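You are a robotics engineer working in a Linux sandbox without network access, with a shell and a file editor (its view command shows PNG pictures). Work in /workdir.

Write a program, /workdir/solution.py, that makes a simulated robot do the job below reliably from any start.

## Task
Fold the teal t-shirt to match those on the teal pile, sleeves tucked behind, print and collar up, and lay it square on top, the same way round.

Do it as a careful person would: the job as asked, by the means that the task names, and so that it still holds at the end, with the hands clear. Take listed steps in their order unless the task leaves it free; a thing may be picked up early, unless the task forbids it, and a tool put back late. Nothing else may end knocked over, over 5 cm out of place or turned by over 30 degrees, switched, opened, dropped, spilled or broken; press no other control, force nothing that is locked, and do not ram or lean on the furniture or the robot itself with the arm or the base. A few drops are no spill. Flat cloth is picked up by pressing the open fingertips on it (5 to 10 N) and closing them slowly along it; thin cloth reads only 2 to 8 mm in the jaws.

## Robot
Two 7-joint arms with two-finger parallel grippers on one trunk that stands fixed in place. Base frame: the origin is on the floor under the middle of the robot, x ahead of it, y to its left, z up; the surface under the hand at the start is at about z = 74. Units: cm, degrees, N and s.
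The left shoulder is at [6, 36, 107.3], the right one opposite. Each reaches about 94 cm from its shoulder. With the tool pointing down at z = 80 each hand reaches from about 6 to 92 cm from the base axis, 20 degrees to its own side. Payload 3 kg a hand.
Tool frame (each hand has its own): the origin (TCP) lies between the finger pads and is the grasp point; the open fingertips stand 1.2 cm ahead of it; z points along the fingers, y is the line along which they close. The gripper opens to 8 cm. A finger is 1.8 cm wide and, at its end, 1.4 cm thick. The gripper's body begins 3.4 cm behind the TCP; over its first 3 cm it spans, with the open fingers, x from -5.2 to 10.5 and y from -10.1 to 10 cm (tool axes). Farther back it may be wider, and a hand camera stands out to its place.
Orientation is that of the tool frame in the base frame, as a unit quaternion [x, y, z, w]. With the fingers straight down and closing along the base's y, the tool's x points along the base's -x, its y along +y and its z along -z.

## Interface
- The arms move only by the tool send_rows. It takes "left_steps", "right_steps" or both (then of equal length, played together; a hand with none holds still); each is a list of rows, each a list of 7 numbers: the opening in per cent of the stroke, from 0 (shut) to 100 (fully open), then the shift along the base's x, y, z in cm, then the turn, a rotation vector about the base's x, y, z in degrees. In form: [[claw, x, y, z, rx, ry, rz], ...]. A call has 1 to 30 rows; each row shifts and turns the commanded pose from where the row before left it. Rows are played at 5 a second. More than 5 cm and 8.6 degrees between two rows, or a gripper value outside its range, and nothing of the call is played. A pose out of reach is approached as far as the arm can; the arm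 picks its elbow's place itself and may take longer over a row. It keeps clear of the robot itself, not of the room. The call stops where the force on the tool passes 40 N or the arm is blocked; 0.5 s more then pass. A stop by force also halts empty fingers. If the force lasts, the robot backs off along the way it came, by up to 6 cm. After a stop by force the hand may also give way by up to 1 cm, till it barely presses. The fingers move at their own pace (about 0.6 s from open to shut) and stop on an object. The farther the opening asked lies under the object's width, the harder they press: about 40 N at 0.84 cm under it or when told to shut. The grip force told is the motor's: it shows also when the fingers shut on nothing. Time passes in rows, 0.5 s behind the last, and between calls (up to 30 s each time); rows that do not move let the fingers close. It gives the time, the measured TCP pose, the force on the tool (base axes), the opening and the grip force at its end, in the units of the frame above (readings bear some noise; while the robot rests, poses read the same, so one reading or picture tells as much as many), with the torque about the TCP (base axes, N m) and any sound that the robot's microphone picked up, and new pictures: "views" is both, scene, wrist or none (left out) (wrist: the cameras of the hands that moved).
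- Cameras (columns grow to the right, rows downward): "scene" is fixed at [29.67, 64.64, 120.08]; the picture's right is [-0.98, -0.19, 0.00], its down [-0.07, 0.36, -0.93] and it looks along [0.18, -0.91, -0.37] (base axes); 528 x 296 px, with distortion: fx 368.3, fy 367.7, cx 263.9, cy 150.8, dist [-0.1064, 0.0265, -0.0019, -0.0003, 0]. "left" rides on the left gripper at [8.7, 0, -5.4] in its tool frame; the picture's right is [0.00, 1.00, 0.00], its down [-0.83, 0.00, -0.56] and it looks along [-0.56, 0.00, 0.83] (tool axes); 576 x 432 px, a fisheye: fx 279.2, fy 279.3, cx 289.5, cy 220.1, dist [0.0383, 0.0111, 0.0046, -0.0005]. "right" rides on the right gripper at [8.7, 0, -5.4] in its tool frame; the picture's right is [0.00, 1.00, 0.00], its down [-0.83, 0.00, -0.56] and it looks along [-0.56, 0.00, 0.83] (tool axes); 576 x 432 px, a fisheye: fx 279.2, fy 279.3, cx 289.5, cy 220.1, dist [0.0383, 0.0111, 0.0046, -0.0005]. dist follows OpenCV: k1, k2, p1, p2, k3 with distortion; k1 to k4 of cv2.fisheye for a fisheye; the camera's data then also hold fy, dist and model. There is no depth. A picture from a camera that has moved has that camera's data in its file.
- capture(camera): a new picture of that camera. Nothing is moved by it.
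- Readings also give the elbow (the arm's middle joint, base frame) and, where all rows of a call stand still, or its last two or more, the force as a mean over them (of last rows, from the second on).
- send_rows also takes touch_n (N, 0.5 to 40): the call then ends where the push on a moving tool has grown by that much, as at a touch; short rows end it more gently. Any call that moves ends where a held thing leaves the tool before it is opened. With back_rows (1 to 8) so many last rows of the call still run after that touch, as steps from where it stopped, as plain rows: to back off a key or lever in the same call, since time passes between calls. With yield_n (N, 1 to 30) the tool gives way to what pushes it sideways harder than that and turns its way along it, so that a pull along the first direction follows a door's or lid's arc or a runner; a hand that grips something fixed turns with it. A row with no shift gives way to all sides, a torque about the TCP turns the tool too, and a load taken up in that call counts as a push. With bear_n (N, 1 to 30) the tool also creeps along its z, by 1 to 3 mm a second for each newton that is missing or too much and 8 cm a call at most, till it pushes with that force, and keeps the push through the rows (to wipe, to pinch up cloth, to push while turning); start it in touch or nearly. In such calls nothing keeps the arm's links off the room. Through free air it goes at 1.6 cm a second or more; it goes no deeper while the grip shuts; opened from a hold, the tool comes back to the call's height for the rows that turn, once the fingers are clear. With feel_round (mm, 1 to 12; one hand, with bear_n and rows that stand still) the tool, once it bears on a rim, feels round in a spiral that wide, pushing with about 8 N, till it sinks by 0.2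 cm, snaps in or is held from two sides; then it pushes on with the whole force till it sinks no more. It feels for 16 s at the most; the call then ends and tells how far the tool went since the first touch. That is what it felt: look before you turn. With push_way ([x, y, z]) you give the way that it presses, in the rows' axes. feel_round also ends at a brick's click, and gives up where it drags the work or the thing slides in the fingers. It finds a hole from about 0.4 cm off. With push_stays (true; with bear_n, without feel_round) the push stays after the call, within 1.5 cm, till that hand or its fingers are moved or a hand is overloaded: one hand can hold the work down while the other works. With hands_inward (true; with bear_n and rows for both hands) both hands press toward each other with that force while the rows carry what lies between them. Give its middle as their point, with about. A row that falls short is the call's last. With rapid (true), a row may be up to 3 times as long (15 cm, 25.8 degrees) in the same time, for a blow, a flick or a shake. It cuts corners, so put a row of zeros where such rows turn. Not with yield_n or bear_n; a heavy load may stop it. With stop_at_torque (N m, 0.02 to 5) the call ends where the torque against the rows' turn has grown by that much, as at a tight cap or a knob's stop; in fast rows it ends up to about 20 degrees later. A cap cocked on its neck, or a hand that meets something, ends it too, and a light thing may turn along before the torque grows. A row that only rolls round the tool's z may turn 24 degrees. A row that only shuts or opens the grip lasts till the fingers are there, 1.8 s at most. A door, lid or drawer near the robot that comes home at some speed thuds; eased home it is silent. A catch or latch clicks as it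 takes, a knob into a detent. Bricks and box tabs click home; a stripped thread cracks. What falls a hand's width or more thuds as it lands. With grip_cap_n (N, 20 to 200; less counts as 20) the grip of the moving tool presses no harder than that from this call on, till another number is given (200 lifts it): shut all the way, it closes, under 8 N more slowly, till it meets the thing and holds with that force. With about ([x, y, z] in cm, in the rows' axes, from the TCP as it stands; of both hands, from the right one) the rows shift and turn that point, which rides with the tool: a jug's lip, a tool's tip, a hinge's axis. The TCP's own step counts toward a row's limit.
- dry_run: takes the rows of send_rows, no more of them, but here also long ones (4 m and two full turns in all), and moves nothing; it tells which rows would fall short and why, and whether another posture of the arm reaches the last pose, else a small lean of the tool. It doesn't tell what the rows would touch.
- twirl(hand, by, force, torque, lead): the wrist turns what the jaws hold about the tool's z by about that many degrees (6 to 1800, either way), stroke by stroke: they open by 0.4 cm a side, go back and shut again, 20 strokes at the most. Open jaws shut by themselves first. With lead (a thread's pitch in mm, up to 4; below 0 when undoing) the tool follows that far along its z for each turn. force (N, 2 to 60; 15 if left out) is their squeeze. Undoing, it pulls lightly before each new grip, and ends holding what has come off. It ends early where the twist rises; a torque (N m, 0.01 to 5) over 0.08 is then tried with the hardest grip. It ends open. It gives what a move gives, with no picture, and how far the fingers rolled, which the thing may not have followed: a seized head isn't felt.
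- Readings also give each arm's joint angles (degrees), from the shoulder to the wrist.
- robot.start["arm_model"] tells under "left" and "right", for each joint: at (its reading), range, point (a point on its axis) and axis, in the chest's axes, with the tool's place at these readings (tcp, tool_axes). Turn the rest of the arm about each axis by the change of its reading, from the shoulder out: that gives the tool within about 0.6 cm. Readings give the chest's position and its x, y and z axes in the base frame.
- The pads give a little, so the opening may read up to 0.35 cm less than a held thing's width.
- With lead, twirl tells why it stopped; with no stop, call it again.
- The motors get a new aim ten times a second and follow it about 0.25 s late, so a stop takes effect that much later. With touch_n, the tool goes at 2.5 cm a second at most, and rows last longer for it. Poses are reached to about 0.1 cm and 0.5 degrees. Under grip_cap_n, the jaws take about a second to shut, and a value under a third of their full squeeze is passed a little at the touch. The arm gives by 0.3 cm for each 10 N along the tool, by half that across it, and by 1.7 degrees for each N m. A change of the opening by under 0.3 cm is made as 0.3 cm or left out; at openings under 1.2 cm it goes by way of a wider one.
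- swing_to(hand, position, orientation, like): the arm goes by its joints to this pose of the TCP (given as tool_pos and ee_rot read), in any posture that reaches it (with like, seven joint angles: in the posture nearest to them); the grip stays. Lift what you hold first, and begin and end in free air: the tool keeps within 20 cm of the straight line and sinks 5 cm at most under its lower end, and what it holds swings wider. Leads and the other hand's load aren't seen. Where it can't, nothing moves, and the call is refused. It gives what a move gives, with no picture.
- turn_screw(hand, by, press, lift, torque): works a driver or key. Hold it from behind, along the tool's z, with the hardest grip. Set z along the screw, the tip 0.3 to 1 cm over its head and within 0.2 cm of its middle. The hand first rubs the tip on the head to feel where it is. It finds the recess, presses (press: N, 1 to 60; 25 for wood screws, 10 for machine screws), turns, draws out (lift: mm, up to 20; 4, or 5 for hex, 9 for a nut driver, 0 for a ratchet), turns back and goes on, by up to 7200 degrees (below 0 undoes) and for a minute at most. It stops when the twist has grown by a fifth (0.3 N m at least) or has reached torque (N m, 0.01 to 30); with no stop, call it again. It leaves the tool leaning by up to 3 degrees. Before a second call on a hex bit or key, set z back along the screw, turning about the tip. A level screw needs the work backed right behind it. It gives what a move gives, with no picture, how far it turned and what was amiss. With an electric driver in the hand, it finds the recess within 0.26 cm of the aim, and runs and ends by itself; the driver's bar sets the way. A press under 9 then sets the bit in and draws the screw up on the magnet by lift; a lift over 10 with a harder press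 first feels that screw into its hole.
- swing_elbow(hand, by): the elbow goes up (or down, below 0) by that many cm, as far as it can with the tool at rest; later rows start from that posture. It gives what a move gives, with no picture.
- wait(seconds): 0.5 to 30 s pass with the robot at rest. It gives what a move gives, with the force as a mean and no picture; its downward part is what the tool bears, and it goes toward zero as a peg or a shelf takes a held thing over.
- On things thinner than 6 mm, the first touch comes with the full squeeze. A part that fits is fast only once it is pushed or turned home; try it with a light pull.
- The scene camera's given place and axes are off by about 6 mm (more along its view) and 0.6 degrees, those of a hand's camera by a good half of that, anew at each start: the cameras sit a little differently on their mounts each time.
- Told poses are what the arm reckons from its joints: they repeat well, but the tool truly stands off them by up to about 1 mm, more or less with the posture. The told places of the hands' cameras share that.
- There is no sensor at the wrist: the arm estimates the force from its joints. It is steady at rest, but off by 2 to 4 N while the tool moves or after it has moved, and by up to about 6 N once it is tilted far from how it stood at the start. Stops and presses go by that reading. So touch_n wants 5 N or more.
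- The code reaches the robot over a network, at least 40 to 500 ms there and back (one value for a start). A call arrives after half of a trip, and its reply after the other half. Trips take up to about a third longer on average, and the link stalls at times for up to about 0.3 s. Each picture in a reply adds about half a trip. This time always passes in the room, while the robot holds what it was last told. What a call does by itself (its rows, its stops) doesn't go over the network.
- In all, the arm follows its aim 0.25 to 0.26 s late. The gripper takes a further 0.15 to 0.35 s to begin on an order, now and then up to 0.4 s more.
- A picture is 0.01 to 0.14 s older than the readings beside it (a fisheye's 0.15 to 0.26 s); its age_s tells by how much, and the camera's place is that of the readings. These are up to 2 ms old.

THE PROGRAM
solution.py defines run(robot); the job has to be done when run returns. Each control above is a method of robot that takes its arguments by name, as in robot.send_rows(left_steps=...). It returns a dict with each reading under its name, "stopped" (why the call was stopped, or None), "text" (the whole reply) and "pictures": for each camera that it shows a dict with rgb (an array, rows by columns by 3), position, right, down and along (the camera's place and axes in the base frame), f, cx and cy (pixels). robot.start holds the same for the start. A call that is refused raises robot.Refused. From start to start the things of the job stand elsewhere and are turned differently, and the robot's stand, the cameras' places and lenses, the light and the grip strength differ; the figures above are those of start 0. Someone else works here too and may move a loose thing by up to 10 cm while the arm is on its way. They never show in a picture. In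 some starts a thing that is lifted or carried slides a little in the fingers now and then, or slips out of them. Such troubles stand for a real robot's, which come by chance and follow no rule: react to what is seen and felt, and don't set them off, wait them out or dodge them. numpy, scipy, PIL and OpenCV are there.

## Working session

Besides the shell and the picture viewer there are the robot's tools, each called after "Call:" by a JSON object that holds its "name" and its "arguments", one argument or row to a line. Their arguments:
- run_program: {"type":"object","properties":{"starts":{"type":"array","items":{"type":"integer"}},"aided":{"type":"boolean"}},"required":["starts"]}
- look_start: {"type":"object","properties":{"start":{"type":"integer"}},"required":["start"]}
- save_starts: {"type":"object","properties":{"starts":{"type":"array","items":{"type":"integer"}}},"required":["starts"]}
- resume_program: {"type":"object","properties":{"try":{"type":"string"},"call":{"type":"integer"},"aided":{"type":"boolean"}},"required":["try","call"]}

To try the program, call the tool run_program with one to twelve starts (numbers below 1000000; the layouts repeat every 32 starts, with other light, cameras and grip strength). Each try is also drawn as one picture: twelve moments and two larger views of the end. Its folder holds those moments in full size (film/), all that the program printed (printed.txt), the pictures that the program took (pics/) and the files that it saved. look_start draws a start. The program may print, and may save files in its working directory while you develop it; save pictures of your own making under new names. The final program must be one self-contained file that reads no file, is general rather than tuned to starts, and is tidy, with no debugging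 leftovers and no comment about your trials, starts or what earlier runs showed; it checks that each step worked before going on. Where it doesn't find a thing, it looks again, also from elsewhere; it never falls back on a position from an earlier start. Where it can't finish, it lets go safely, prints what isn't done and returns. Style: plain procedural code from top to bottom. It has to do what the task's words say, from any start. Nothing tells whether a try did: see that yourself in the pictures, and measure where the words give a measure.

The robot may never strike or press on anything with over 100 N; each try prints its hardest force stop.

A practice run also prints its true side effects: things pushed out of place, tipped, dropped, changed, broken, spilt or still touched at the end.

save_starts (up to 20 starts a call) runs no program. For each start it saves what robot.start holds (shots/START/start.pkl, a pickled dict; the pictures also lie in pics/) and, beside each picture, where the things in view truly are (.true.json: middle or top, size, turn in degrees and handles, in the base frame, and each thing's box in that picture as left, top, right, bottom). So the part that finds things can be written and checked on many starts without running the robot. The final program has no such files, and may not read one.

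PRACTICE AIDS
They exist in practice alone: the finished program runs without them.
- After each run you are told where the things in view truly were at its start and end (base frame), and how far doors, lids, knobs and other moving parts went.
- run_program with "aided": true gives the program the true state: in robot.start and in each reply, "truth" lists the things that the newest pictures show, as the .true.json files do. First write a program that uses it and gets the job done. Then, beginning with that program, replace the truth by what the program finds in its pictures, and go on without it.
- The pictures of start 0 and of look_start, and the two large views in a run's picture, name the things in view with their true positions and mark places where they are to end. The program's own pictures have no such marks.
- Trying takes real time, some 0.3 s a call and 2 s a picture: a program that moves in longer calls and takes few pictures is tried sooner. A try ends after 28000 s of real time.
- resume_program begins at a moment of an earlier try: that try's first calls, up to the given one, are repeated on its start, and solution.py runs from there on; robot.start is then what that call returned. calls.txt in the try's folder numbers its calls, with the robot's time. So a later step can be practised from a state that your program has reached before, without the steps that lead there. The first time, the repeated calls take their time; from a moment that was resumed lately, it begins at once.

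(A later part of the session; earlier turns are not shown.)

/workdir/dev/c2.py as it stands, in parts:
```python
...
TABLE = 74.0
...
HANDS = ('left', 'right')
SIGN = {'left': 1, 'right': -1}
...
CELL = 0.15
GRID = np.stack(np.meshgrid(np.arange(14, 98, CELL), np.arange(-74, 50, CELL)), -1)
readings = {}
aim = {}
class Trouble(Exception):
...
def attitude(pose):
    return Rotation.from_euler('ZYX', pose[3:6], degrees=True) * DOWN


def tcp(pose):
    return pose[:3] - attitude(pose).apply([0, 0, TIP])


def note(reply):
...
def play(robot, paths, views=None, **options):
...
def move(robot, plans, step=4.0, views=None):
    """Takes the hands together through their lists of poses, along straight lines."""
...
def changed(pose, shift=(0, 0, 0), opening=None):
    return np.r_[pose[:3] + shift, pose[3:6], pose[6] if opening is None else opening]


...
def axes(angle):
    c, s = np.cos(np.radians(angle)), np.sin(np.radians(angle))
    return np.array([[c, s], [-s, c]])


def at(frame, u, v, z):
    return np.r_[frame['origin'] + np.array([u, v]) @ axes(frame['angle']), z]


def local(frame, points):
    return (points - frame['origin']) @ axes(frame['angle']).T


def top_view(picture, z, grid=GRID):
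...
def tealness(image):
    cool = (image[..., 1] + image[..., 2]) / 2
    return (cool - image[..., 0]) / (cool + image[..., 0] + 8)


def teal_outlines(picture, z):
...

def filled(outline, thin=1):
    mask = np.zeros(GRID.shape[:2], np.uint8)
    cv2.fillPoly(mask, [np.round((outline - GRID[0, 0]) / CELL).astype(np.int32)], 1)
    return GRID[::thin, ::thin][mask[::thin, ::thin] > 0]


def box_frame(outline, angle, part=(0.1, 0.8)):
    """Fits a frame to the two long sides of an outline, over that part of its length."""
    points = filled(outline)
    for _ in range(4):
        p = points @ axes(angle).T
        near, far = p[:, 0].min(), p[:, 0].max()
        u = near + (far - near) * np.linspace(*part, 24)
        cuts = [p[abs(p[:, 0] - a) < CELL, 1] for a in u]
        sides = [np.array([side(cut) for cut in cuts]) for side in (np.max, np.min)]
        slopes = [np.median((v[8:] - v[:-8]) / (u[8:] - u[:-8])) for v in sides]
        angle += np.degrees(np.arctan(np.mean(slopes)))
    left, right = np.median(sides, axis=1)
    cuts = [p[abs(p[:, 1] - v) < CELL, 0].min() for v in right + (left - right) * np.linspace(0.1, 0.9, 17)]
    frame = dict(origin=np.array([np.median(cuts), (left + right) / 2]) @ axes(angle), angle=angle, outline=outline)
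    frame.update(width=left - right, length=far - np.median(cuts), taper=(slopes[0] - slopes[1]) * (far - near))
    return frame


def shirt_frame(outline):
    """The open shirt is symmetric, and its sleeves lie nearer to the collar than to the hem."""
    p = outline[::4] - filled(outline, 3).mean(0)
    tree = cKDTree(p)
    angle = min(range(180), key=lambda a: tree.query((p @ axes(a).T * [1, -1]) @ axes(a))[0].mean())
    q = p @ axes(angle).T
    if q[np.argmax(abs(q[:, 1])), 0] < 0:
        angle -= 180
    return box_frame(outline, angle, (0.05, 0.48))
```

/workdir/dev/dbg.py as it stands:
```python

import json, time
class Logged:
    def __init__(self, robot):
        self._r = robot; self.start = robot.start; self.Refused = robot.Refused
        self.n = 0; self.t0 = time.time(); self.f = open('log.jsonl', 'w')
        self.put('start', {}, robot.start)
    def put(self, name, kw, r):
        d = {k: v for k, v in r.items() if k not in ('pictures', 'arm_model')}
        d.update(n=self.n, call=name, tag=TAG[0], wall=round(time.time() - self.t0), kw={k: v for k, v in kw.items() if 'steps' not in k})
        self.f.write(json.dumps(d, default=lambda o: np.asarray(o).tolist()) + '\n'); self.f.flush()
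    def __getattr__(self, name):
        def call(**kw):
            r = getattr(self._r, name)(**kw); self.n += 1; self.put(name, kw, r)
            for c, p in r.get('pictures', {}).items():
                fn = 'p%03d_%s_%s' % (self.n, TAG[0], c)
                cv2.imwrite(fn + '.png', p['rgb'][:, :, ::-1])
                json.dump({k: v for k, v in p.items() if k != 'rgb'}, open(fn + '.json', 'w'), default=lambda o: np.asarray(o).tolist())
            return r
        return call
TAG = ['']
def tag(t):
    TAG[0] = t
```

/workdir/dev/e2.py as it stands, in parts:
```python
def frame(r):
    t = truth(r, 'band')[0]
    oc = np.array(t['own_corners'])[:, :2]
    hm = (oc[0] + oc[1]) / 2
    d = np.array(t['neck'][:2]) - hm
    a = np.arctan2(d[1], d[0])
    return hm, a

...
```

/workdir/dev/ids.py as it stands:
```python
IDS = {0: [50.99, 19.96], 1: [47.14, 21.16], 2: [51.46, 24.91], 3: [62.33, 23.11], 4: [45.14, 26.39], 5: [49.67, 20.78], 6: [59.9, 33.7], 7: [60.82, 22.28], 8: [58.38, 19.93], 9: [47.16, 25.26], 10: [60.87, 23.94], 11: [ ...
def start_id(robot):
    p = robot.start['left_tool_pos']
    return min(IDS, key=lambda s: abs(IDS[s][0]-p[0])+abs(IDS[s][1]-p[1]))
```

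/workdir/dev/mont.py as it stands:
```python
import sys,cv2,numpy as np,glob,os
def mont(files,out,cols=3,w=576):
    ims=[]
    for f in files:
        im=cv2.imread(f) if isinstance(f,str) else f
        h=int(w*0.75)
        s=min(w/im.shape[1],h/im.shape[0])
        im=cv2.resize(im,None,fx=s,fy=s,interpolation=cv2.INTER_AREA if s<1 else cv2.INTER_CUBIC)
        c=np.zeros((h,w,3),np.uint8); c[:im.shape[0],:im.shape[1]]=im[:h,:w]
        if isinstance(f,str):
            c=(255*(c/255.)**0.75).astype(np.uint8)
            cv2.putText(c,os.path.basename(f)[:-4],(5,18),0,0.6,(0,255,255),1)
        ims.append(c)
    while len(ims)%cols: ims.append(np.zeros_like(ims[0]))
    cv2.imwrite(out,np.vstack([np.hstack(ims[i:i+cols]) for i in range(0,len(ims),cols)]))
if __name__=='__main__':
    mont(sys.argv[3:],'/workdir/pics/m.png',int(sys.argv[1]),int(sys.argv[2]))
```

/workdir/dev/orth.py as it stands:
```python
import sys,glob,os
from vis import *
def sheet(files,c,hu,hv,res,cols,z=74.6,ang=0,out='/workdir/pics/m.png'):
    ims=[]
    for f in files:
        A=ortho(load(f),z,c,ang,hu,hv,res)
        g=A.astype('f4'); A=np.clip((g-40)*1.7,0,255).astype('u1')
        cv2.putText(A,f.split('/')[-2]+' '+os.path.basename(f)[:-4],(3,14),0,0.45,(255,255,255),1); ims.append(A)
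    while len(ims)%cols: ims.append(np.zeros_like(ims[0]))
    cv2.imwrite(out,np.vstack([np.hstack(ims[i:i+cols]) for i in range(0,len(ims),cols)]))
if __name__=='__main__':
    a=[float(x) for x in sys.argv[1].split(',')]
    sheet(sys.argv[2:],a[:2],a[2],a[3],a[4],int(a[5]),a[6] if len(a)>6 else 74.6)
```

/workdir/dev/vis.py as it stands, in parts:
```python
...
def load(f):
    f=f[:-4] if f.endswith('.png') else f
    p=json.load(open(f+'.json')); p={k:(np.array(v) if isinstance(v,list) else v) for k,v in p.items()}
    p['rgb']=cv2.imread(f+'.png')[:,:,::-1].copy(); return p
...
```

View /workdir/pics/m1.png

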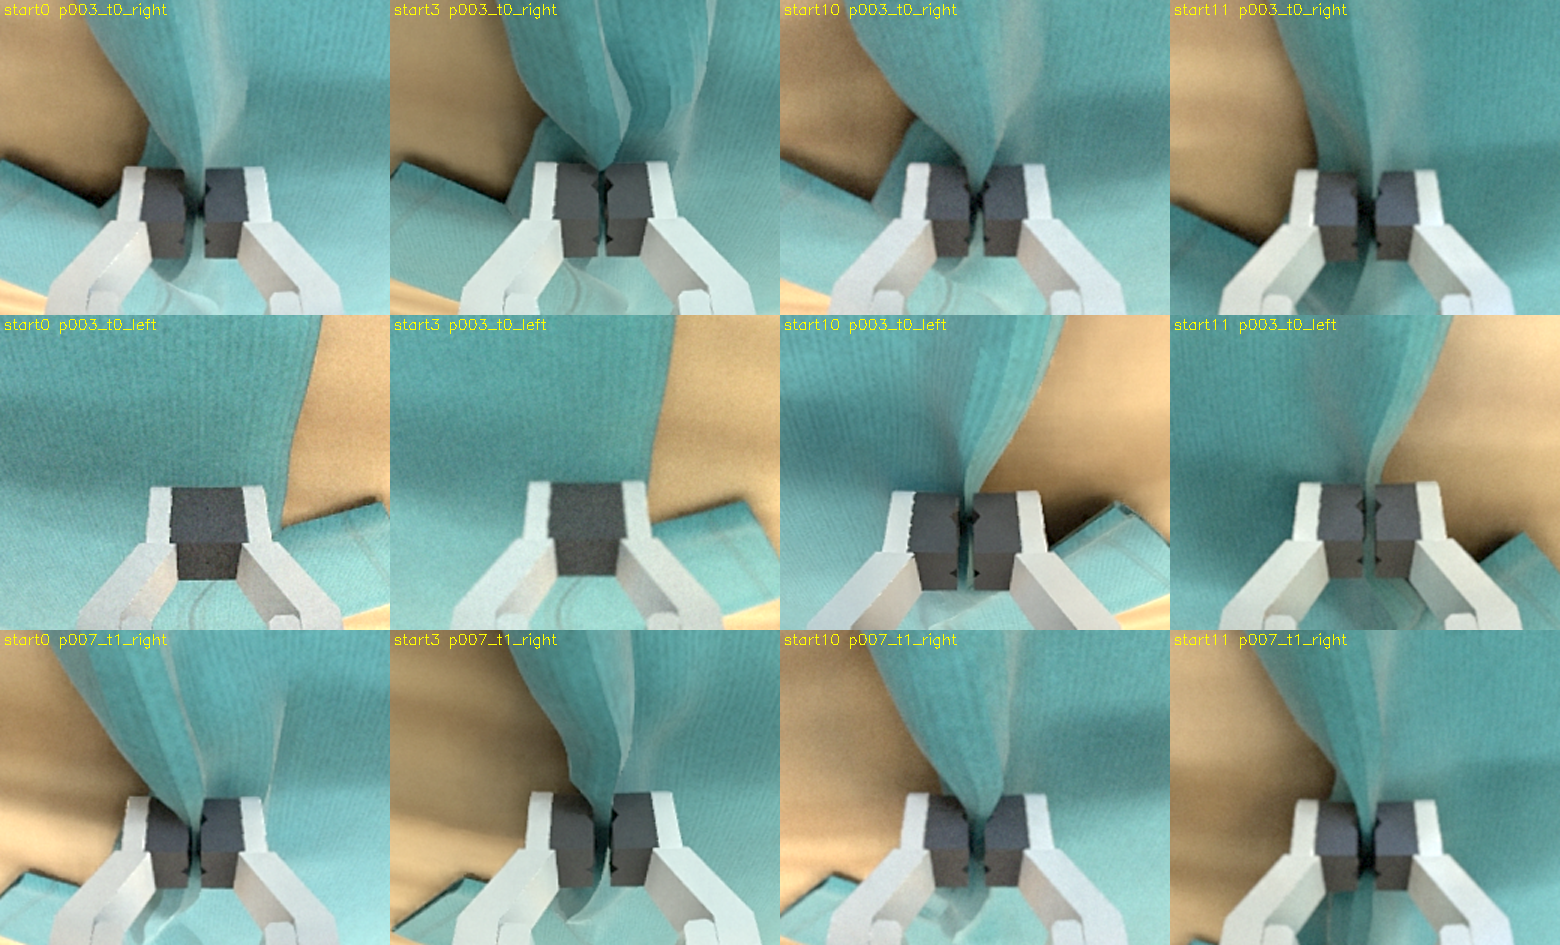

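View /workdir/pics/m.png

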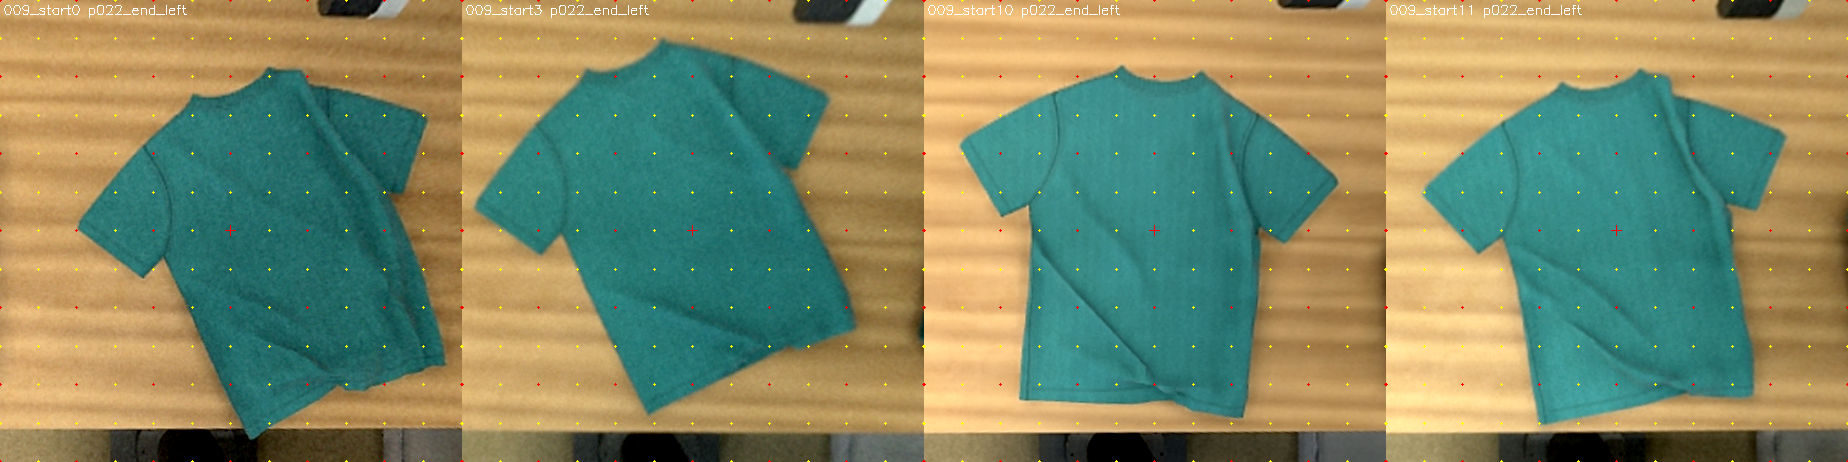

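```bash
cd /workdir/dev; python3 - <<'E'
s=open('c2.py').read()
s=s.replace('''def filled(outline, thin=1):
    mask = np.zeros(GRID.shape[:2], np.uint8)
    cv2.fillPoly(mask, [np.round((outline - GRID[0, 0]) / CELL).astype(np.int32)], 1)
    return GRID[::thin, ::thin][mask[::thin, ::thin] > 0]
''','''def cells(points):
    return np.round((points - GRID[0, 0]) / CELL).astype(np.int32)


def inside(outline):
    return cv2.fillPoly(np.zeros(GRID.shape[:2], np.uint8), [cells(outline)], 1) > 0


def filled(outline):
    return GRID[inside(outline)]
''').replace('filled(outline, 3)','filled(outline)')
open('c2.py','w').write(s)
E
cat > e8.py <<'E'

SHOULDER = {'left': np.array([6, 36, 107.3]), 'right': np.array([6, -36, 107.3])}
LOOKOUT = {'left': np.array([46., 12, 119, 0, 15, 0, 8]), 'right': np.array([46., -32, 116, 0, 15, 0, 8])}

def fr(f):
    return ' '.join('%s=%s' % (k[:3], np.round(v, 1)) for k, v in f.items() if k not in ('outline',))

def way(frame, u, v):
    return at(frame, u, v, 0) - at(frame, 0, 0, 0)

def side_at(frame, u, sign):
    p = local(frame, frame['outline'])
    return sign * np.max(sign * p[abs(p[:, 0] - u) < 0.5, 1])

def nearest(outlines, point):
    return min(outlines, key=lambda o: np.linalg.norm(o.mean(0) - point[:2]))

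def table_limits(picture):
    wood = tealness(top_view(picture, TABLE)) < -0.08
    xs, ys = GRID[0, :, 0], GRID[:, 0, 1]
    far = xs[np.nonzero(wood[(ys > -45) & (ys < -20)].mean(0) > 0.5)[0].max()]
    side = ys[np.nonzero(wood[:, (xs > far - 22) & (xs < far - 8)].mean(1) > 0.5)[0].min()]
    return far, side

def offset_seen(picture, outline, point, z):
    half, search = 40, 14
    i, j = cells(point[:2])
    clear = dict(picture, rgb=picture['rgb'][:int(picture['cy']) + 70])
    teal = tealness(top_view(clear, z, GRID[j - half:j + half + 1, i - half:i + half + 1]))
    seen = (teal > 0.15).astype(np.float32) - (teal < -0.05)
    expected = np.pad(inside(outline), search)[j - half:j + half + 2 * search + 1, i - half:i + half + 2 * search + 1]
    score = cv2.matchTemplate(expected.astype(np.float32) * 2 - 1, seen, cv2.TM_CCORR) / (abs(seen).sum() + 1)
    _, best, _, place = cv2.minMaxLoc(score)
    return np.r_[(search - np.array(place)) * CELL, 0], best

def pinch(robot, poses, outward, force):
    move(robot, {h: [changed(p, [0, 0, 2.5]), changed(p, [0, 0, 0.7])] for h, p in poses.items()}, step=2)
    paths = {}
    for h, p in poses.items():
        paths[h] = [aim[h]] * 5 + [changed(aim[h], -outward * (p[6] / 2 - 0.15) * f, p[6] * (1 - f)) for f in np.minimum(np.arange(1, 8) / 5, 1)]
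    play(robot, paths, bear_n=force, views='wrist')

def grasp(robot, frame, spots, outward, force=7):
    """spots: hand -> (edge point, [yaw, pitch], opening, out, tilt). Returns the offsets."""
    poses = {}
    for h, (point, angles, w, out, tilt) in spots.items():
        roll = -tilt * np.sign(outward[:2] @ axes(angles[0])[1])
        poses[h] = np.r_[point + outward * (out - w / 2), angles, roll, w]
    r = move(robot, {h: [changed(p, [0, 0, 10]), changed(p, [0, 0, 4])] for h, p in poses.items()}, views='wrist')
    offsets, txt = {}, TAG[0]
    for h, p in poses.items():
        offsets[h], fit = offset_seen(r['pictures'][h], frame['outline'], spots[h][0], p[2])
        txt += ' %s%s %.2f' % (h[0], offsets[h][:2].round(1), fit)
        poses[h] = changed(p, offsets[h])
    for attempt in range(3):
        pinch(robot, poses, outward, force)
        txt += ' |' + ' '.join('%s%.2f' % (h[0], readings[h + '_grip_width']) for h in poses)
        poses = {h: np.r_[p[:3] - outward * 1.0, p[3:5], 0, p[6] + 0.5] for h, p in poses.items() if readings[h + '_grip_width'] < 0.1}
        if not poses:
            print(txt)
            return offsets
        move(robot, {h: [changed(aim[h], [0, 0, 2.5])] for h in poses})
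    print(txt)
    raise Trouble('no hold')

def swing(start, end, lift, count):
    path = []
    for t in np.linspace(0, np.pi, count + 1)[1:]:
        pose = start + (end - start) * (1 - np.cos(t)) / 2
        pose[2] = start[2] + (end[2] - start[2]) * t / np.pi + lift * np.linalg.norm((end - start)[:2]) / 2 * np.sin(t)
        path.append(pose)
    return path

def release(robot, onward, opening, sweep, views=None):
    move(robot, {h: [changed(aim[h], onward * s + [0, 0, z], opening) for s, z in ((0, 0), (0.3, 0), (0.6, 0), (sweep, 0), (sweep + 0.5, 3))] for h in HANDS}, step=1.2, views=views)

def fold_side(robot, F, sign, lines, V):
    far, near = HANDS if sign > 0 else HANDS[::-1]
    p = local(F, F['outline'])
    tip = p[np.argmax(sign * p[:, 1])]
    edge = {near: (V['un'], side_at(F, V['un'], sign)), far: (tip[0] + V['du'], tip[1])}
    line = {near: lines[0] + sign * V['fn'], far: lines[1] + sign * V['ff']}
    out = way(F, 0, sign)
    spots = {h: (at(F, *edge[h], TABLE + 0.3), [F['angle'], 0], *V['near' if h == near else 'far']) for h in edge}
    offsets = grasp(robot, F, spots, out)
    paths = {}
    for h in edge:
        v = local(F, (aim[h][:3] - offsets[h])[:2])[1]
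        end = changed(aim[h], way(F, 0, 2 * (line[h] - v)) + [0, 0, V['zn'] if h == near else V['zf'] + 0.4 * (sign < 0)])
        end[5] = sign * V['roll'] * (h == far)
        paths[h] = swing(aim[h], end, V['k'], 20)
    play(robot, paths, views='wrist')
    release(robot, -out, V['open'], V['sweep'], views='wrist')
    up = {h: np.r_[aim[h][:2], 88, F['angle'], 0, 0, 8] for h in edge}
    move(robot, {near: [up[near], changed(up[near], [4, 0, 5] - out * 6), LOOKOUT[near]], far: [up[far], changed(up[far], [-4, 0, 12] + out * 22), LOOKOUT[far]]}, views='wrist')

def fold_half(robot, F, length, wall, V):
    ahead = way(F, 1, 0)
    mid, half = 0, max(7.3, (F['width'] - F['taper'] / 2) / 2 - V['hin'])
    spots = {h: (at(F, 0, mid + SIGN[h] * half, TABLE + 0.6), [F['angle'] - 90 * SIGN[h], -V['hp']], *V['hem']) for h in HANDS}
    move(robot, {h: [np.r_[at(F, 12, SIGN[h] * 18, 98), spots[h][1], 0, V['hem'][0]]] for h in HANDS})
    offsets = grasp(robot, F, spots, -ahead)
    held = {h: local(F, (aim[h][:3] - offsets[h])[:2])[0] for h in HANDS}
    tow = max(0, at(F, F['length'], 0, 0)[0] + 11 - wall)
    if tow > 0:
        move(robot, {h: [changed(aim[h], [0, 0, 1]), changed(aim[h], [0, 0, 1] - ahead * tow)] for h in HANDS}, step=1.2)
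    crease = F['length'] - length - V['hc']
    paths = {}
    for h in HANDS:
        end = changed(aim[h], ahead * 2 * (crease - held[h]))
        end[2], end[5] = TABLE + V['hz'], 0
        paths[h] = swing(aim[h], end, V['hk'], 28)
    play(robot, paths, views='wrist')
    release(robot, ahead, V['hopen'], V['hsweep'], views='wrist')
    l, r = (changed(aim[h], [-3, 0, 10], 8) for h in HANDS)
    move(robot, {'left': [l, changed(l, [-10, 12, 14]), LOOKOUT['left']], 'right': [r, changed(r, [-8, -14, 12]), np.r_[52, -26, 102, 170, 0, 0, 8]]}, views='wrist')

def shove(robot, start, end, force):
    move(robot, {'right': [changed(start, [0, 0, 10]), changed(start, [0, 0, 1])]})
    play(robot, {'right': [aim['right']] * 7}, bear_n=force)
    start = aim['right']
    step = np.r_[end[:2] - start[:2], 0, end[3] - start[3], 0, 0, 0]
    count = int(max(abs(step[3]) / 6.7, np.linalg.norm(step[:2]) / 0.8, 3)) + 1
    play(robot, {'right': [start + step * k / count for k in range(1, count + 1)]}, bear_n=force, views='wrist')
    move(robot, {'right': [changed(aim['right'], [0, 0, 2]), changed(aim['right'], [0, 0, 14])]})

def stretch(hand, pose):
    along = attitude(pose).apply([0, 0, 1])
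    d = tcp(pose) - 20.7 * along - SHOULDER[hand]
    return np.hypot(d @ along, np.linalg.norm(np.cross(d, along)) - 8.8)

def pile_frame(picture, z):
    outline = cv2.convexHull(min(teal_outlines(picture, z), key=lambda o: o[:, 1].mean()))[:, 0]
    return box_frame(outline, (cv2.minAreaRect(outline)[2] + 45) % 90 - 45)

def stack(robot, F, P, top, wall, V):
    ahead = way(F, -1, 0)
    yaw = (F['angle'] + 360) % 360 - 180 - 90
    half = max(7.3, F['width'] / 2 - V['cin'])
    spots = {h: (at(F, 0, -SIGN[h] * half, TABLE + 1.2), [yaw, -18 * SIGN[h]], *V['crease']) for h in HANDS}
    move(robot, {h: [np.r_[at(F, 6, -SIGN[h] * 17, 98), spots[h][1], 0, V['crease'][0]]] for h in HANDS})
    grasp(robot, F, spots, ahead, V['cf'])
    L = F['length']
    rise = top + L + 1 - aim['left'][2]
    paths = {h: [changed(aim[h], -ahead * 0.6 * L * (1 - np.cos(t)) + [0, 0, rise * np.sin(t)]) for t in np.linspace(0, np.pi / 2, 17)[1:]] for h in HANDS}
    play(robot, paths, views='both')
    def pair(u, z, roll):
        poses = {'left': np.r_[at(P, u, half, z), P['angle'] - 90, -30, roll, 0], 'right': np.r_[at(P, u, -half, z), P['angle'] - 90, 0, roll, 0]}
        l, r = poses['left'], poses['right']
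        if r[1] - wall < 9:
            r[3] = -90 + np.clip(P['angle'], -90, 2 * (r[1] - wall - 6))
        push = max(0, wall + 6.2 - r[1])
        l[1] += push; r[1] += push
        while stretch('right', r) < 21.5 and r[5] > -15:
            r[5] -= 1
        while stretch('left', l) > 70 and l[4] > -42:
            l[4] -= 1
        while stretch('left', l) > 70:
            l[1] += 0.3; r[1] += 0.3
        return poses
    end = V['cend']
    far = P['length'] + V['over']
    line = [pair(far, top + L + 1, 15), pair(far - 1, top + L - 3, 15)]
    line += [pair(far - 1 + (end + 2 - far + 1) * f, top + L - 3 + (V['cz'] + 1 - L + 3) * f, 15 * (1 - f)) for f in (0.25, 0.5, 0.75, 1)] + [pair(end, top + V['cz'], 0)]
    move(robot, {h: [line[0][h]] for h in HANDS}, step=2.5, views='both')
    move(robot, {h: [p[h] for p in line[1:3]] for h in HANDS}, step=1.5, views='both')
    move(robot, {h: [p[h] for p in line[3:]] for h in HANDS}, step=1.5, views='both')
    release(robot, way(P, -1, 0), V['copen'], V['csweep'], views='both')
    l, r = (changed(aim[h], [2, 0, 10], 8) for h in HANDS)
    centre = at(P, P['length'] / 2, 0, 0)
    move(robot, {'left': [l, changed(l, [4, 14, 8]), LOOKOUT['left']], 'right': [r, changed(r, [6, 6, 8]), np.r_[centre[0] + 6, max(centre[1], wall + 13), 108, 0, 22, 0, 8]]}, views='both')

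def run(robot):
    s = start_id(robot)
    robot = Logged(robot)
    note(robot.start)
    V = dict(un=2.2, du=-0.5, near=(3., 0.6, 3), far=(3., 0.3, 3), fn=0.0, ff=0.7, k=0.85, zn=0.9, zf=1.1, roll=0, open=2.0, sweep=2.0,
             hin=1.7, hp=16, hem=(3.5, 0.7, 5), hc=0.8, hz=2.6, hk=0.75, hopen=2.5, hsweep=2.0, tf=8,
             cin=1.7, crease=(4., 1.0, 7), cf=7, cend=2.3, over=1.5, cz=1.6, copen=3.0, csweep=2.5)
    V.update(VARIANTS.get(s, {}))
    try:
        tag('start'); r = move(robot, {h: [LOOKOUT[h]] for h in HANDS}, views='wrist')
        top = 78.2
        P = pile_frame(r['pictures']['right'], top - 1)
        walls = table_limits(r['pictures']['right'])
        F = shirt_frame(teal_outlines(r['pictures']['left'], 74.3)[0]); print(np.round(walls, 1), fr(F))
        W = P['width'] + 0.4
        tag('side1'); fold_side(robot, F, 1, (W / 2, W / 2), V)
        F = box_frame(teal_outlines(readings['pictures']['left'], 74.5)[0], F['angle'], (0.05, 0.48))
        tag('side2'); fold_side(robot, F, -1, (side_at(F, 3, 1) - W + 0.4, side_at(F, 35, 1) - W), V)
        F = box_frame(teal_outlines(readings['pictures']['left'], 74.7)[0], F['angle']); print(fr(F))
        tag('half'); fold_half(robot, F, P['length'] + 1.2, walls[0], V)
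        F = box_frame(nearest(teal_outlines(readings['pictures']['left'], 75.2), at(F, 33, 0, 0)), F['angle']); print(fr(F))
        tag('twist')
        c = at(F, F['length'] * V.get('tu', 0.45), 0, 75.6)
        shove(robot, np.r_[c, 180 + F['angle'], 0, 0, V.get('tw', 8)], np.r_[50, -6, 0, 0], V['tf'])
        centre = at(P, P['length'] / 2, 0, 0)
        r = move(robot, {'right': [np.r_[centre[0] + 6, max(centre[1], walls[1] + 13), 108, 0, 22, 0, 8]], 'left': [np.r_[52, 0, 112, 0, 20, 0, 8]]}, views='wrist')
        P = pile_frame(r['pictures']['right'], top - 1)
        o = nearest(teal_outlines(r['pictures']['left'], 75.2), np.array([50, -6]))
        F = box_frame(o, 180 + (cv2.minAreaRect(o)[2] + 35) % 90 - 35); print(fr(F))
        tag('stack'); stack(robot, F, P, top, walls[1], V)
    except (Trouble, robot.Refused) as e:
        print('TROUBLE', TAG[0], str(e)[:150])
E
cat > v.py <<'E'
VARIANTS = {
 12: {}, 0: dict(sweep=0.7, hsweep=0.7, csweep=0.7),
 2: dict(near=(2.5, -0.5, 0), far=(2.5, -1.2, 0), hem=(3., -0.6, 0), crease=(3.5, -0.6, 0), cend=1.8),
 5: dict(near=(3., -0.6, 0), far=(3., -1.2, 0), hem=(3., -0.6, 0), crease=(3.5, -0.6, 0), sweep=4, hsweep=4, csweep=4, tu=0.3),
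 8: dict(roll=22, zf=1.5, tf=12, crease=(4., 0.5, 0)),
 13: dict(near=(2.5, 0.5, 4), far=(2.5, 0.2, 4), hem=(3., 0.6, 6), crease=(3.5, 1.0, 8), tw=5),
}
E
cat c2.py dbg.py ids.py v.py e8.py > ../solution.py; cat > t_w.py <<'E'
exec(open('../solution.py').read())
from vis import load
import glob
for s in range(16):
    print(s,np.round(table_limits(load(f'/workdir/shots/{s}/pics/000_right')),1),end='; ')
for f in sorted(glob.glob('../runs/00[56]*/p001*right.png')): print(f,np.round(table_limits(load(f)),1))
E
python3 t_w.py
```

```text
0 [ 84.5 -64.2]; 1 [ 84.2 -60. ]; 2 [ 83.3 -58.4]; 3 [ 83.8 -59.3]; 4 [ 89.3 -54.3]; 5 [ 97.9 -74. ]; 6 [ 84.2 -54.6]; 7 [ 83.9 -59.7]; 8 [ 83.6 -58.8]; 9 [ 83.8 -59.1]; 10 [ 84.4 -59.6]; 11 [ 84.5 -59.4]; 12 [ 84.7 -73.7]; 13 [ 89.3 -64.7]; 14 [ 85.1 -59.6]; 15 [ 84.1 -54. ]; ../runs/006_start0/p001_start_right.png [ 83.6 -64.4]
../runs/006_start12/p001_start_right.png [ 83.5 -74. ]
../runs/006_start14/p001_start_right.png [ 84.5 -59.7]
../runs/006_start6/p001_start_right.png [ 83.3 -54.6]
../runs/006_start9/p001_start_right.png [ 83.2 -59.7]
```

```bash
cd /workdir/dev; python3 - <<'E'
s=open('e8.py').read()
a=s.index('def table_limits'); b=s.index('def offset_seen')
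s=s[:a]+'''def table_limits(picture):
    """Where the wood ends at the wall behind the table and at the wall to its right."""
    teal = tealness(top_view(picture, TABLE))
    xs, ys = GRID[0, :, 0], GRID[:, 0, 1]
    ahead = (ys > -45) & (ys < -20)
    wood = teal < 0.7 * np.percentile(teal[ahead][:, (xs > 45) & (xs < 75)], 15)
    far = xs[np.nonzero(wood[ahead].mean(0) > 0.4)[0].max()]
    return far, ys[np.nonzero(wood[:, (xs > far - 22) & (xs < far - 8)].mean(1) > 0.5)[0].min()]

'''+s[b:]
open('e8.py','w').write(s)
E
cat c2.py dbg.py ids.py v.py e8.py > ../solution.py; python3 t_w.py; python3 - <<'E'
import sys; sys.path.insert(0,'/workdir/dev')
from c2 import *
from vis import load
for s in (5,12,3):
    t=tealness(top_view(load(f'/workdir/shots/{s}/pics/000_right'),74)); xs, ys = GRID[0, :, 0], GRID[:, 0, 1]
    print(s,np.median(t[:,(xs>64)&(xs<76)],1)[::10][:20].round(2))
E
```

```text
0 [ 84.1 -63.8]; 1 [ 83.6 -59.6]; 2 [ 83.2 -58.1]; 3 [ 83.3 -58.8]; 4 [ 89.2 -54. ]; 5 [ 84.4 -59.4]; 6 [ 83.9 -54.2]; 7 [ 83.3 -59.1]; 8 [ 83.2 -58.4]; 9 [ 83.5 -58.8]; 10 [ 83.8 -58.8]; 11 [ 84.1 -59. ]; 12 [ 84.2 -59.4]; 13 [ 88.7 -64.2]; 14 [ 84.7 -59. ]; 15 [ 83.8 -53.7]; ../runs/006_start0/p001_start_right.png [ 83.2 -63.8]
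../runs/006_start12/p001_start_right.png [ 82.9 -59.3]
../runs/006_start14/p001_start_right.png [ 84.1 -59.3]
../runs/006_start6/p001_start_right.png [ 82.9 -54. ]
../runs/006_start9/p001_start_right.png [ 82.9 -59.4]
5 [-0.12 -0.12 -0.12 -0.12 -0.12 -0.13 -0.13 -0.13 -0.13 -0.13 -0.26 -0.28
 -0.28 -0.28 -0.28 -0.28 -0.29 -0.28 -0.28 -0.28]
12 [-0.08 -0.08 -0.08 -0.08 -0.09 -0.09 -0.09 -0.09 -0.09 -0.09 -0.22 -0.24
 -0.24 -0.24 -0.24 -0.24 -0.24 -0.24 -0.24 -0.24]
3 [-0.03 -0.03 -0.03 -0.03 -0.03 -0.04 -0.04 -0.04 -0.04 -0.04 -0.14 -0.19
 -0.19 -0.19 -0.19 -0.19 -0.2  -0.19 -0.19 -0.19]
```

Call:
{"name": "run_program", "arguments": {
  "starts": [12,0,2,5,8,13]
}}

```text
start 12: the program ran to its end; ended at 51 s after 17 calls; force stops 0; side effects: band tee is still touched; picture: runs/010_start12/film.png
truly, at the start (base frame, cm): teal band t-shirt middle [48.7, 5.1, 74.2], its own corners (two of the hem, then the upper outer ends) [[26.1, -12.2, 74.2], [25.1, 21.1, 74.2], [59.4, 30.7, 74.3], [60.9, -19.7, 74.3]], the middle of its top edge [69.0, 5.7, 74.2], 100% lying open; cleaning caddy middle [45.5, 49.0, 75.3], turned -90.0 degrees; folded teal t-shirt middle [43.9, -39.9, 77.1], turned -79.0 degrees; folded teal t-shirt middle [45.0, -38.6, 75.0], turned -82.0 degrees
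truly, at the end (base frame, cm): teal band t-shirt middle [48.6, 1.9, 74.5], its own corners (two of the hem, then the upper outer ends) [[26.2, -11.9, 74.2], [26.3, 7.0, 75.5], [58.8, 0.4, 76.2], [60.4, -17.5, 74.7]], the middle of its top edge [68.7, 5.5, 74.2], 78% lying open; folded teal t-shirt middle [45.0, -38.6, 75.0], turned -82.0 degrees; folded teal t-shirt middle [43.9, -39.9, 77.1], turned -79.0 degrees
[ 82.9 -59.3] ori=[24.   4.1] ang=1.3 wid=32.8 len=44.0 tap=-0.0
side1 r[1.3 0.3] 1.00 l[1.  0.8] 1.00 |r0.26 l0.26
side2 l[ 0.4 -0.4] 1.00 r[ 1.6 -0.4] 1.00 |l0.00 r0.34 |l0.00 |l0.00
TROUBLE side2 no hold

start 0: the program ran to its end; ended at 133 s after 36 calls; force stops 0; side effects: none; picture: runs/010_start0/film.png
truly, at the start (base frame, cm): teal band t-shirt middle [52.3, 1.8, 74.2], its own corners (two of the hem, then the upper outer ends) [[31.8, -18.1, 74.2], [27.0, 14.9, 74.2], [60.0, 28.5, 74.3], [67.4, -21.5, 74.3]], the middle of its top edge [72.4, 4.8, 74.2], 100% lying open; folded teal t-shirt middle [47.7, -47.4, 77.1], turned -72.0 degrees; cleaning caddy middle [45.5, 44.0, 75.3], turned -90.0 degrees; folded teal t-shirt middle [48.6, -46.3, 75.0], turned -74.0 degrees
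truly, at the end (base frame, cm): teal band t-shirt middle [47.5, -47.9, 79.4], its own corners (two of the hem, then the upper outer ends) [[53.4, -39.2, 78.6], [56.6, -51.5, 78.5], [51.7, -44.1, 79.7], [52.8, -49.4, 79.2]], the middle of its top edge [59.0, -44.9, 78.3], 30% lying open; folded teal t-shirt middle [47.7, -47.4, 77.1], turned -72.0 degrees; folded teal t-shirt middle [48.6, -46.3, 75.0], turned -74.0 degrees
[ 83.3 -64.1] ori=[29.3 -1.4] ang=8.7 wid=32.8 len=44.2 tap=-0.5
side1 r[0.2 0. ] 1.00 l[0.3 0.4] 1.00 |r0.34 l0.16
side2 l[ 0.2 -0.4] 1.00 r[ 0.6 -0.8] 0.99 |l0.23 r0.39
ori=[29.6 -1.7] ang=10.1 wid=18.4 len=43.7 tap=-0.5
half l[0.  0.2] 0.98 r[-0.2 -0.8] 0.99 |l0.47 r0.28
ori=[50.8  1.2] ang=11.4 wid=18.9 len=21.9 tap=-1.3
ori=[60.  -5.8] ang=180.8 wid=18.4 len=22.2 tap=-0.6
stack l[0.2 0.2] 0.98 r[-0.2 -0.2] 1.00 |l0.75 r0.68

start 2: the program ran to its end; ended at 66 s after 24 calls; force stops 0; side effects: band tee is still touched; picture: runs/010_start2/film.png
truly, at the start (base frame, cm): teal band t-shirt middle [54.9, 1.9, 74.2], its own corners (two of the hem, then the upper outer ends) [[29.5, -11.0, 74.2], [34.6, 21.9, 74.2], [70.1, 25.1, 74.3], [62.4, -24.8, 74.3]], the middle of its top edge [74.9, -1.2, 74.2], 100% lying open; folded teal t-shirt middle [44.0, -42.3, 77.1], turned -97.0 degrees; cleaning caddy middle [45.6, 49.0, 75.3], turned -90.0 degrees; folded teal t-shirt middle [45.0, -42.6, 75.0], turned -99.0 degrees
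truly, at the end (base frame, cm): teal band t-shirt middle [54.2, 1.1, 74.7], its own corners (two of the hem, then the upper outer ends) [[33.9, -3.6, 74.2], [33.9, 9.8, 74.8], [64.6, -2.2, 75.3], [61.9, 0.1, 76.0]], the middle of its top edge [74.2, -0.8, 74.2], 53% lying open; cleaning caddy middle [45.6, 49.0, 75.3], turned -90.0 degrees; folded teal t-shirt middle [45.0, -42.6, 75.0], turned -99.0 degrees; folded teal t-shirt middle [44.0, -42.3, 77.1], turned -97.0 degrees
[ 82.6 -59. ] ori=[31.7  5.1] ang=-9.0 wid=32.9 len=44.3 tap=0.0
side1 r[0.  0.8] 1.00 l[0.4 0.6] 1.00 |r0.28 l0.00 |l0.34
side2 l[ 0.  -0.2] 1.00 r[-0.2  0.2] 1.00 |l0.00 r0.17 |l0.31
ori=[32.   4.9] ang=-10.1 wid=18.4 len=43.5 tap=0.6
half l[-0.6  0.2] 0.99 r[ 0.2 -0.2] 0.98 |l0.20 r0.62
TROUBLE half stopped in row 1 (left hand): the arm was blocked (arm near the other arm); the commanded pose is now the measured one

start 5: the program ran to its end; ended at 143 s after 41 calls; force stops 0; side effects: band tee is still touched; picture: runs/010_start5/film.png
truly, at the start (base frame, cm): teal band t-shirt middle [55.9, 3.4, 74.2], its own corners (two of the hem, then the upper outer ends) [[37.6, -18.6, 74.2], [29.3, 13.7, 74.2], [60.7, 30.7, 74.3], [73.3, -18.2, 74.3]], the middle of its top edge [75.5, 8.4, 74.2], 100% lying open; folded teal t-shirt middle [40.5, -34.1, 77.1], turned -92.0 degrees; folded teal t-shirt middle [41.5, -34.0, 75.0], turned -95.0 degrees; cleaning caddy middle [45.6, 49.0, 75.3], turned -90.0 degrees
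truly, at the end (base frame, cm): teal band t-shirt middle [41.6, -35.4, 79.0], its own corners (two of the hem, then the upper outer ends) [[42.6, -27.3, 78.5], [45.7, -44.0, 77.3], [47.4, -36.4, 78.4], [49.9, -25.7, 76.3]], the middle of its top edge [52.9, -41.8, 75.4], 38% lying open; folded teal t-shirt middle [40.5, -34.1, 77.1], turned -92.0 degrees; folded teal t-shirt middle [41.5, -34.0, 75.0], turned -95.0 degrees
[ 83.2 -59.4] ori=[33.6 -2.3] ang=14.8 wid=32.2 len=43.3 tap=-0.3
side1 r[0.  0.4] 1.00 l[0.3 0.3] 1.00 |r0.58 l0.00 |l0.31
side2 l[-0.6 -0.6] 1.00 r[ 0.6 -0.6] 1.00 |l0.31 r0.00 |r0.34
ori=[33.7 -1.4] ang=15.9 wid=17.9 len=43.0 tap=-0.1
half l[-0.3  0.2] 1.00 r[-0.6 -1. ] 0.94 |l0.20 r0.24
ori=[50.8  2.7] ang=18.2 wid=17.7 len=22.3 tap=-2.5
ori=[56.3 -6. ] ang=181.5 wid=17.8 len=22.5 tap=-2.4
stack l[0.  1.3] 0.97 r[0.4 0.3] 1.00 |l0.20 r0.75
TROUBLE stack stopped in row 8 (left hand): the arm was blocked (arm near the other arm); the commanded pose is now the measured one

start 8: the program ran to its end; ended at 59 s after 16 calls; force stops 0; side effects: none; picture: runs/010_start8/film.png
truly, at the start (base frame, cm): teal band t-shirt middle [54.3, 1.5, 74.2], its own corners (two of the hem, then the upper outer ends) [[28.6, -10.9, 74.2], [34.4, 21.9, 74.2], [70.0, 24.4, 74.3], [61.2, -25.4, 74.3]], the middle of its top edge [74.3, -2.0, 74.2], 100% lying open; folded teal t-shirt middle [42.8, -37.0, 77.1], turned -114.0 degrees; folded teal t-shirt middle [43.7, -36.6, 75.0], turned -117.0 degrees; cleaning caddy middle [45.6, 49.0, 75.3], turned -90.0 degrees
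truly, at the end (base frame, cm): teal band t-shirt middle [53.9, 1.9, 74.7], its own corners (two of the hem, then the upper outer ends) [[31.8, 4.4, 75.4], [32.5, 7.6, 75.3], [64.3, -4.5, 75.2], [64.5, 4.6, 76.8]], the middle of its top edge [73.6, -2.0, 74.2], 53% lying open; folded teal t-shirt middle [42.8, -37.0, 77.1], turned -114.0 degrees; folded teal t-shirt middle [43.7, -36.6, 75.0], turned -117.0 degrees; cleaning caddy middle [45.6, 49.0, 75.3], turned -90.0 degrees
[ 82.4 -59.1] ori=[31.3  6.3] ang=-9.8 wid=32.6 len=43.7 tap=-0.9
side1 r[ 0.  -0.8] 1.00 l[1.2 0.2] 1.00 |r0.28 l0.22
side2 l[ 0.2 -0.6] 1.00 r[ 0.  -1.6] 1.00 |l0.25 r0.25
ori=[31.9  6.4] ang=-10.0 wid=17.8 len=43.0 tap=1.7
TROUBLE half the left hand fell short of its goal

start 13: the program ran to its end; ended at 53 s after 15 calls; force stops 0; side effects: none; picture: runs/010_start13/film.png
truly, at the start (base frame, cm): teal band t-shirt middle [53.0, 0.6, 74.2], its own corners (two of the hem, then the upper outer ends) [[29.7, -15.8, 74.2], [30.1, 17.5, 74.2], [64.8, 25.7, 74.3], [64.2, -24.8, 74.3]], the middle of its top edge [73.3, 0.3, 74.2], 100% lying open; cleaning caddy middle [50.6, 44.0, 75.3], turned -90.0 degrees; folded teal t-shirt middle [52.0, -49.9, 77.1], turned -80.0 degrees; folded teal t-shirt middle [53.1, -48.7, 75.0], turned -83.0 degrees
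truly, at the end (base frame, cm): teal band t-shirt middle [52.5, 0.8, 74.7], its own corners (two of the hem, then the upper outer ends) [[30.5, -1.1, 75.5], [30.1, 4.3, 75.6], [63.9, -3.6, 75.1], [62.9, 3.6, 76.2]], the middle of its top edge [72.7, 0.3, 74.2], 54% lying open; cleaning caddy middle [50.6, 44.0, 75.3], turned -90.0 degrees
[ 88.4 -64.2] ori=[29.7  1.3] ang=-0.3 wid=32.5 len=43.8 tap=-0.5
side1 r[0.4 0. ] 1.00 l[0.2 0.2] 1.00 |r0.29 l0.26
side2 l[-0.2 -0.6] 1.00 r[ 1.2 -0.9] 0.99 |l0.29 r0.15
ori=[29.4  1.7] ang=-0.6 wid=18.5 len=43.1 tap=0.3
TROUBLE half the left hand fell short of its goal
```

```bash
cd /workdir/runs; ls 010_start0/*.png | xargs -n1 basename | tr '\n' ' '; python3 ../dev/mont.py 4 480 010_start0/p0{29,30,31,32,33,34,35,36}_stack_{scene,right}.png 2>&1 | tail -1
```

```text
film.png p001_start_left.png p001_start_right.png p002_side1_left.png p002_side1_right.png p004_side1_left.png p004_side1_right.png p005_side1_left.png p005_side1_right.png p006_side1_left.png p006_side1_right.png p007_side1_left.png p007_side1_right.png p008_side2_left.png p008_side2_right.png p010_side2_left.png p010_side2_right.png p011_side2_left.png p011_side2_right.png p012_side2_left.png p012_side2_right.png p013_side2_left.png p013_side2_right.png p015_half_left.png p015_half_right.png p017_half_left.png p017_half_right.png p019_half_left.png p019_half_right.png p020_half_left.png p020_half_right.png p021_half_left.png p021_half_right.png p024_twist_right.png p026_twist_left.png p026_twist_right.png p028_stack_left.png p028_stack_right.png p030_stack_left.png p030_stack_right.png p031_stack_left.png p031_stack_right.png p031_stack_scene.png p032_stack_left.png p032_stack_right.png p032_stack_scene.png p033_stack_left.png p033_stack_right.png p033_stack_scene.png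 p034_stack_left.png p034_stack_right.png p034_stack_scene.png p035_stack_left.png p035_stack_right.png p035_stack_scene.png p036_stack_left.png p036_stack_right.png p036_stack_scene.png AttributeError: 'NoneType' object has no attribute 'shape'
```

```bash
cd /workdir/runs; python3 ../dev/mont.py 4 450 010_start0/p0{31,32,33,34}_stack_left.png 010_start0/p0{32,34,36}_stack_scene.png 010_start0/p036_stack_right.png; cp ../pics/m.png ../pics/m1.png; python3 ../dev/orth.py 52,2,28,17,0.12,7 010_start0/p013_side2_left.png 010_start0/p021_half_left.png 010_start0/p026_twist_left.png 010_start{2,5}/p0[12]?_side2_left.png 2>&1 | tail -1; cat > ../dev/last.py <<'E'
import glob
def last(run,tag,cam='left'):
    f=sorted(glob.glob(f'/workdir/runs/{run}/p*_{tag}_{cam}.png')); return f[-1] if f else None
E
cd ../dev; python3 - <<'E'
from last import last
from orth import sheet
fs=[last('010_start%d'%s,'side2') for s in (0,2,5,8,13)]+[last('010_start12','side1')]+[last('010_start%d'%s,t) for s in (0,5) for t in ('half','twist')]
sheet(fs,(53,1),26,18,0.12,6)
E
```

```text
(no output)
```

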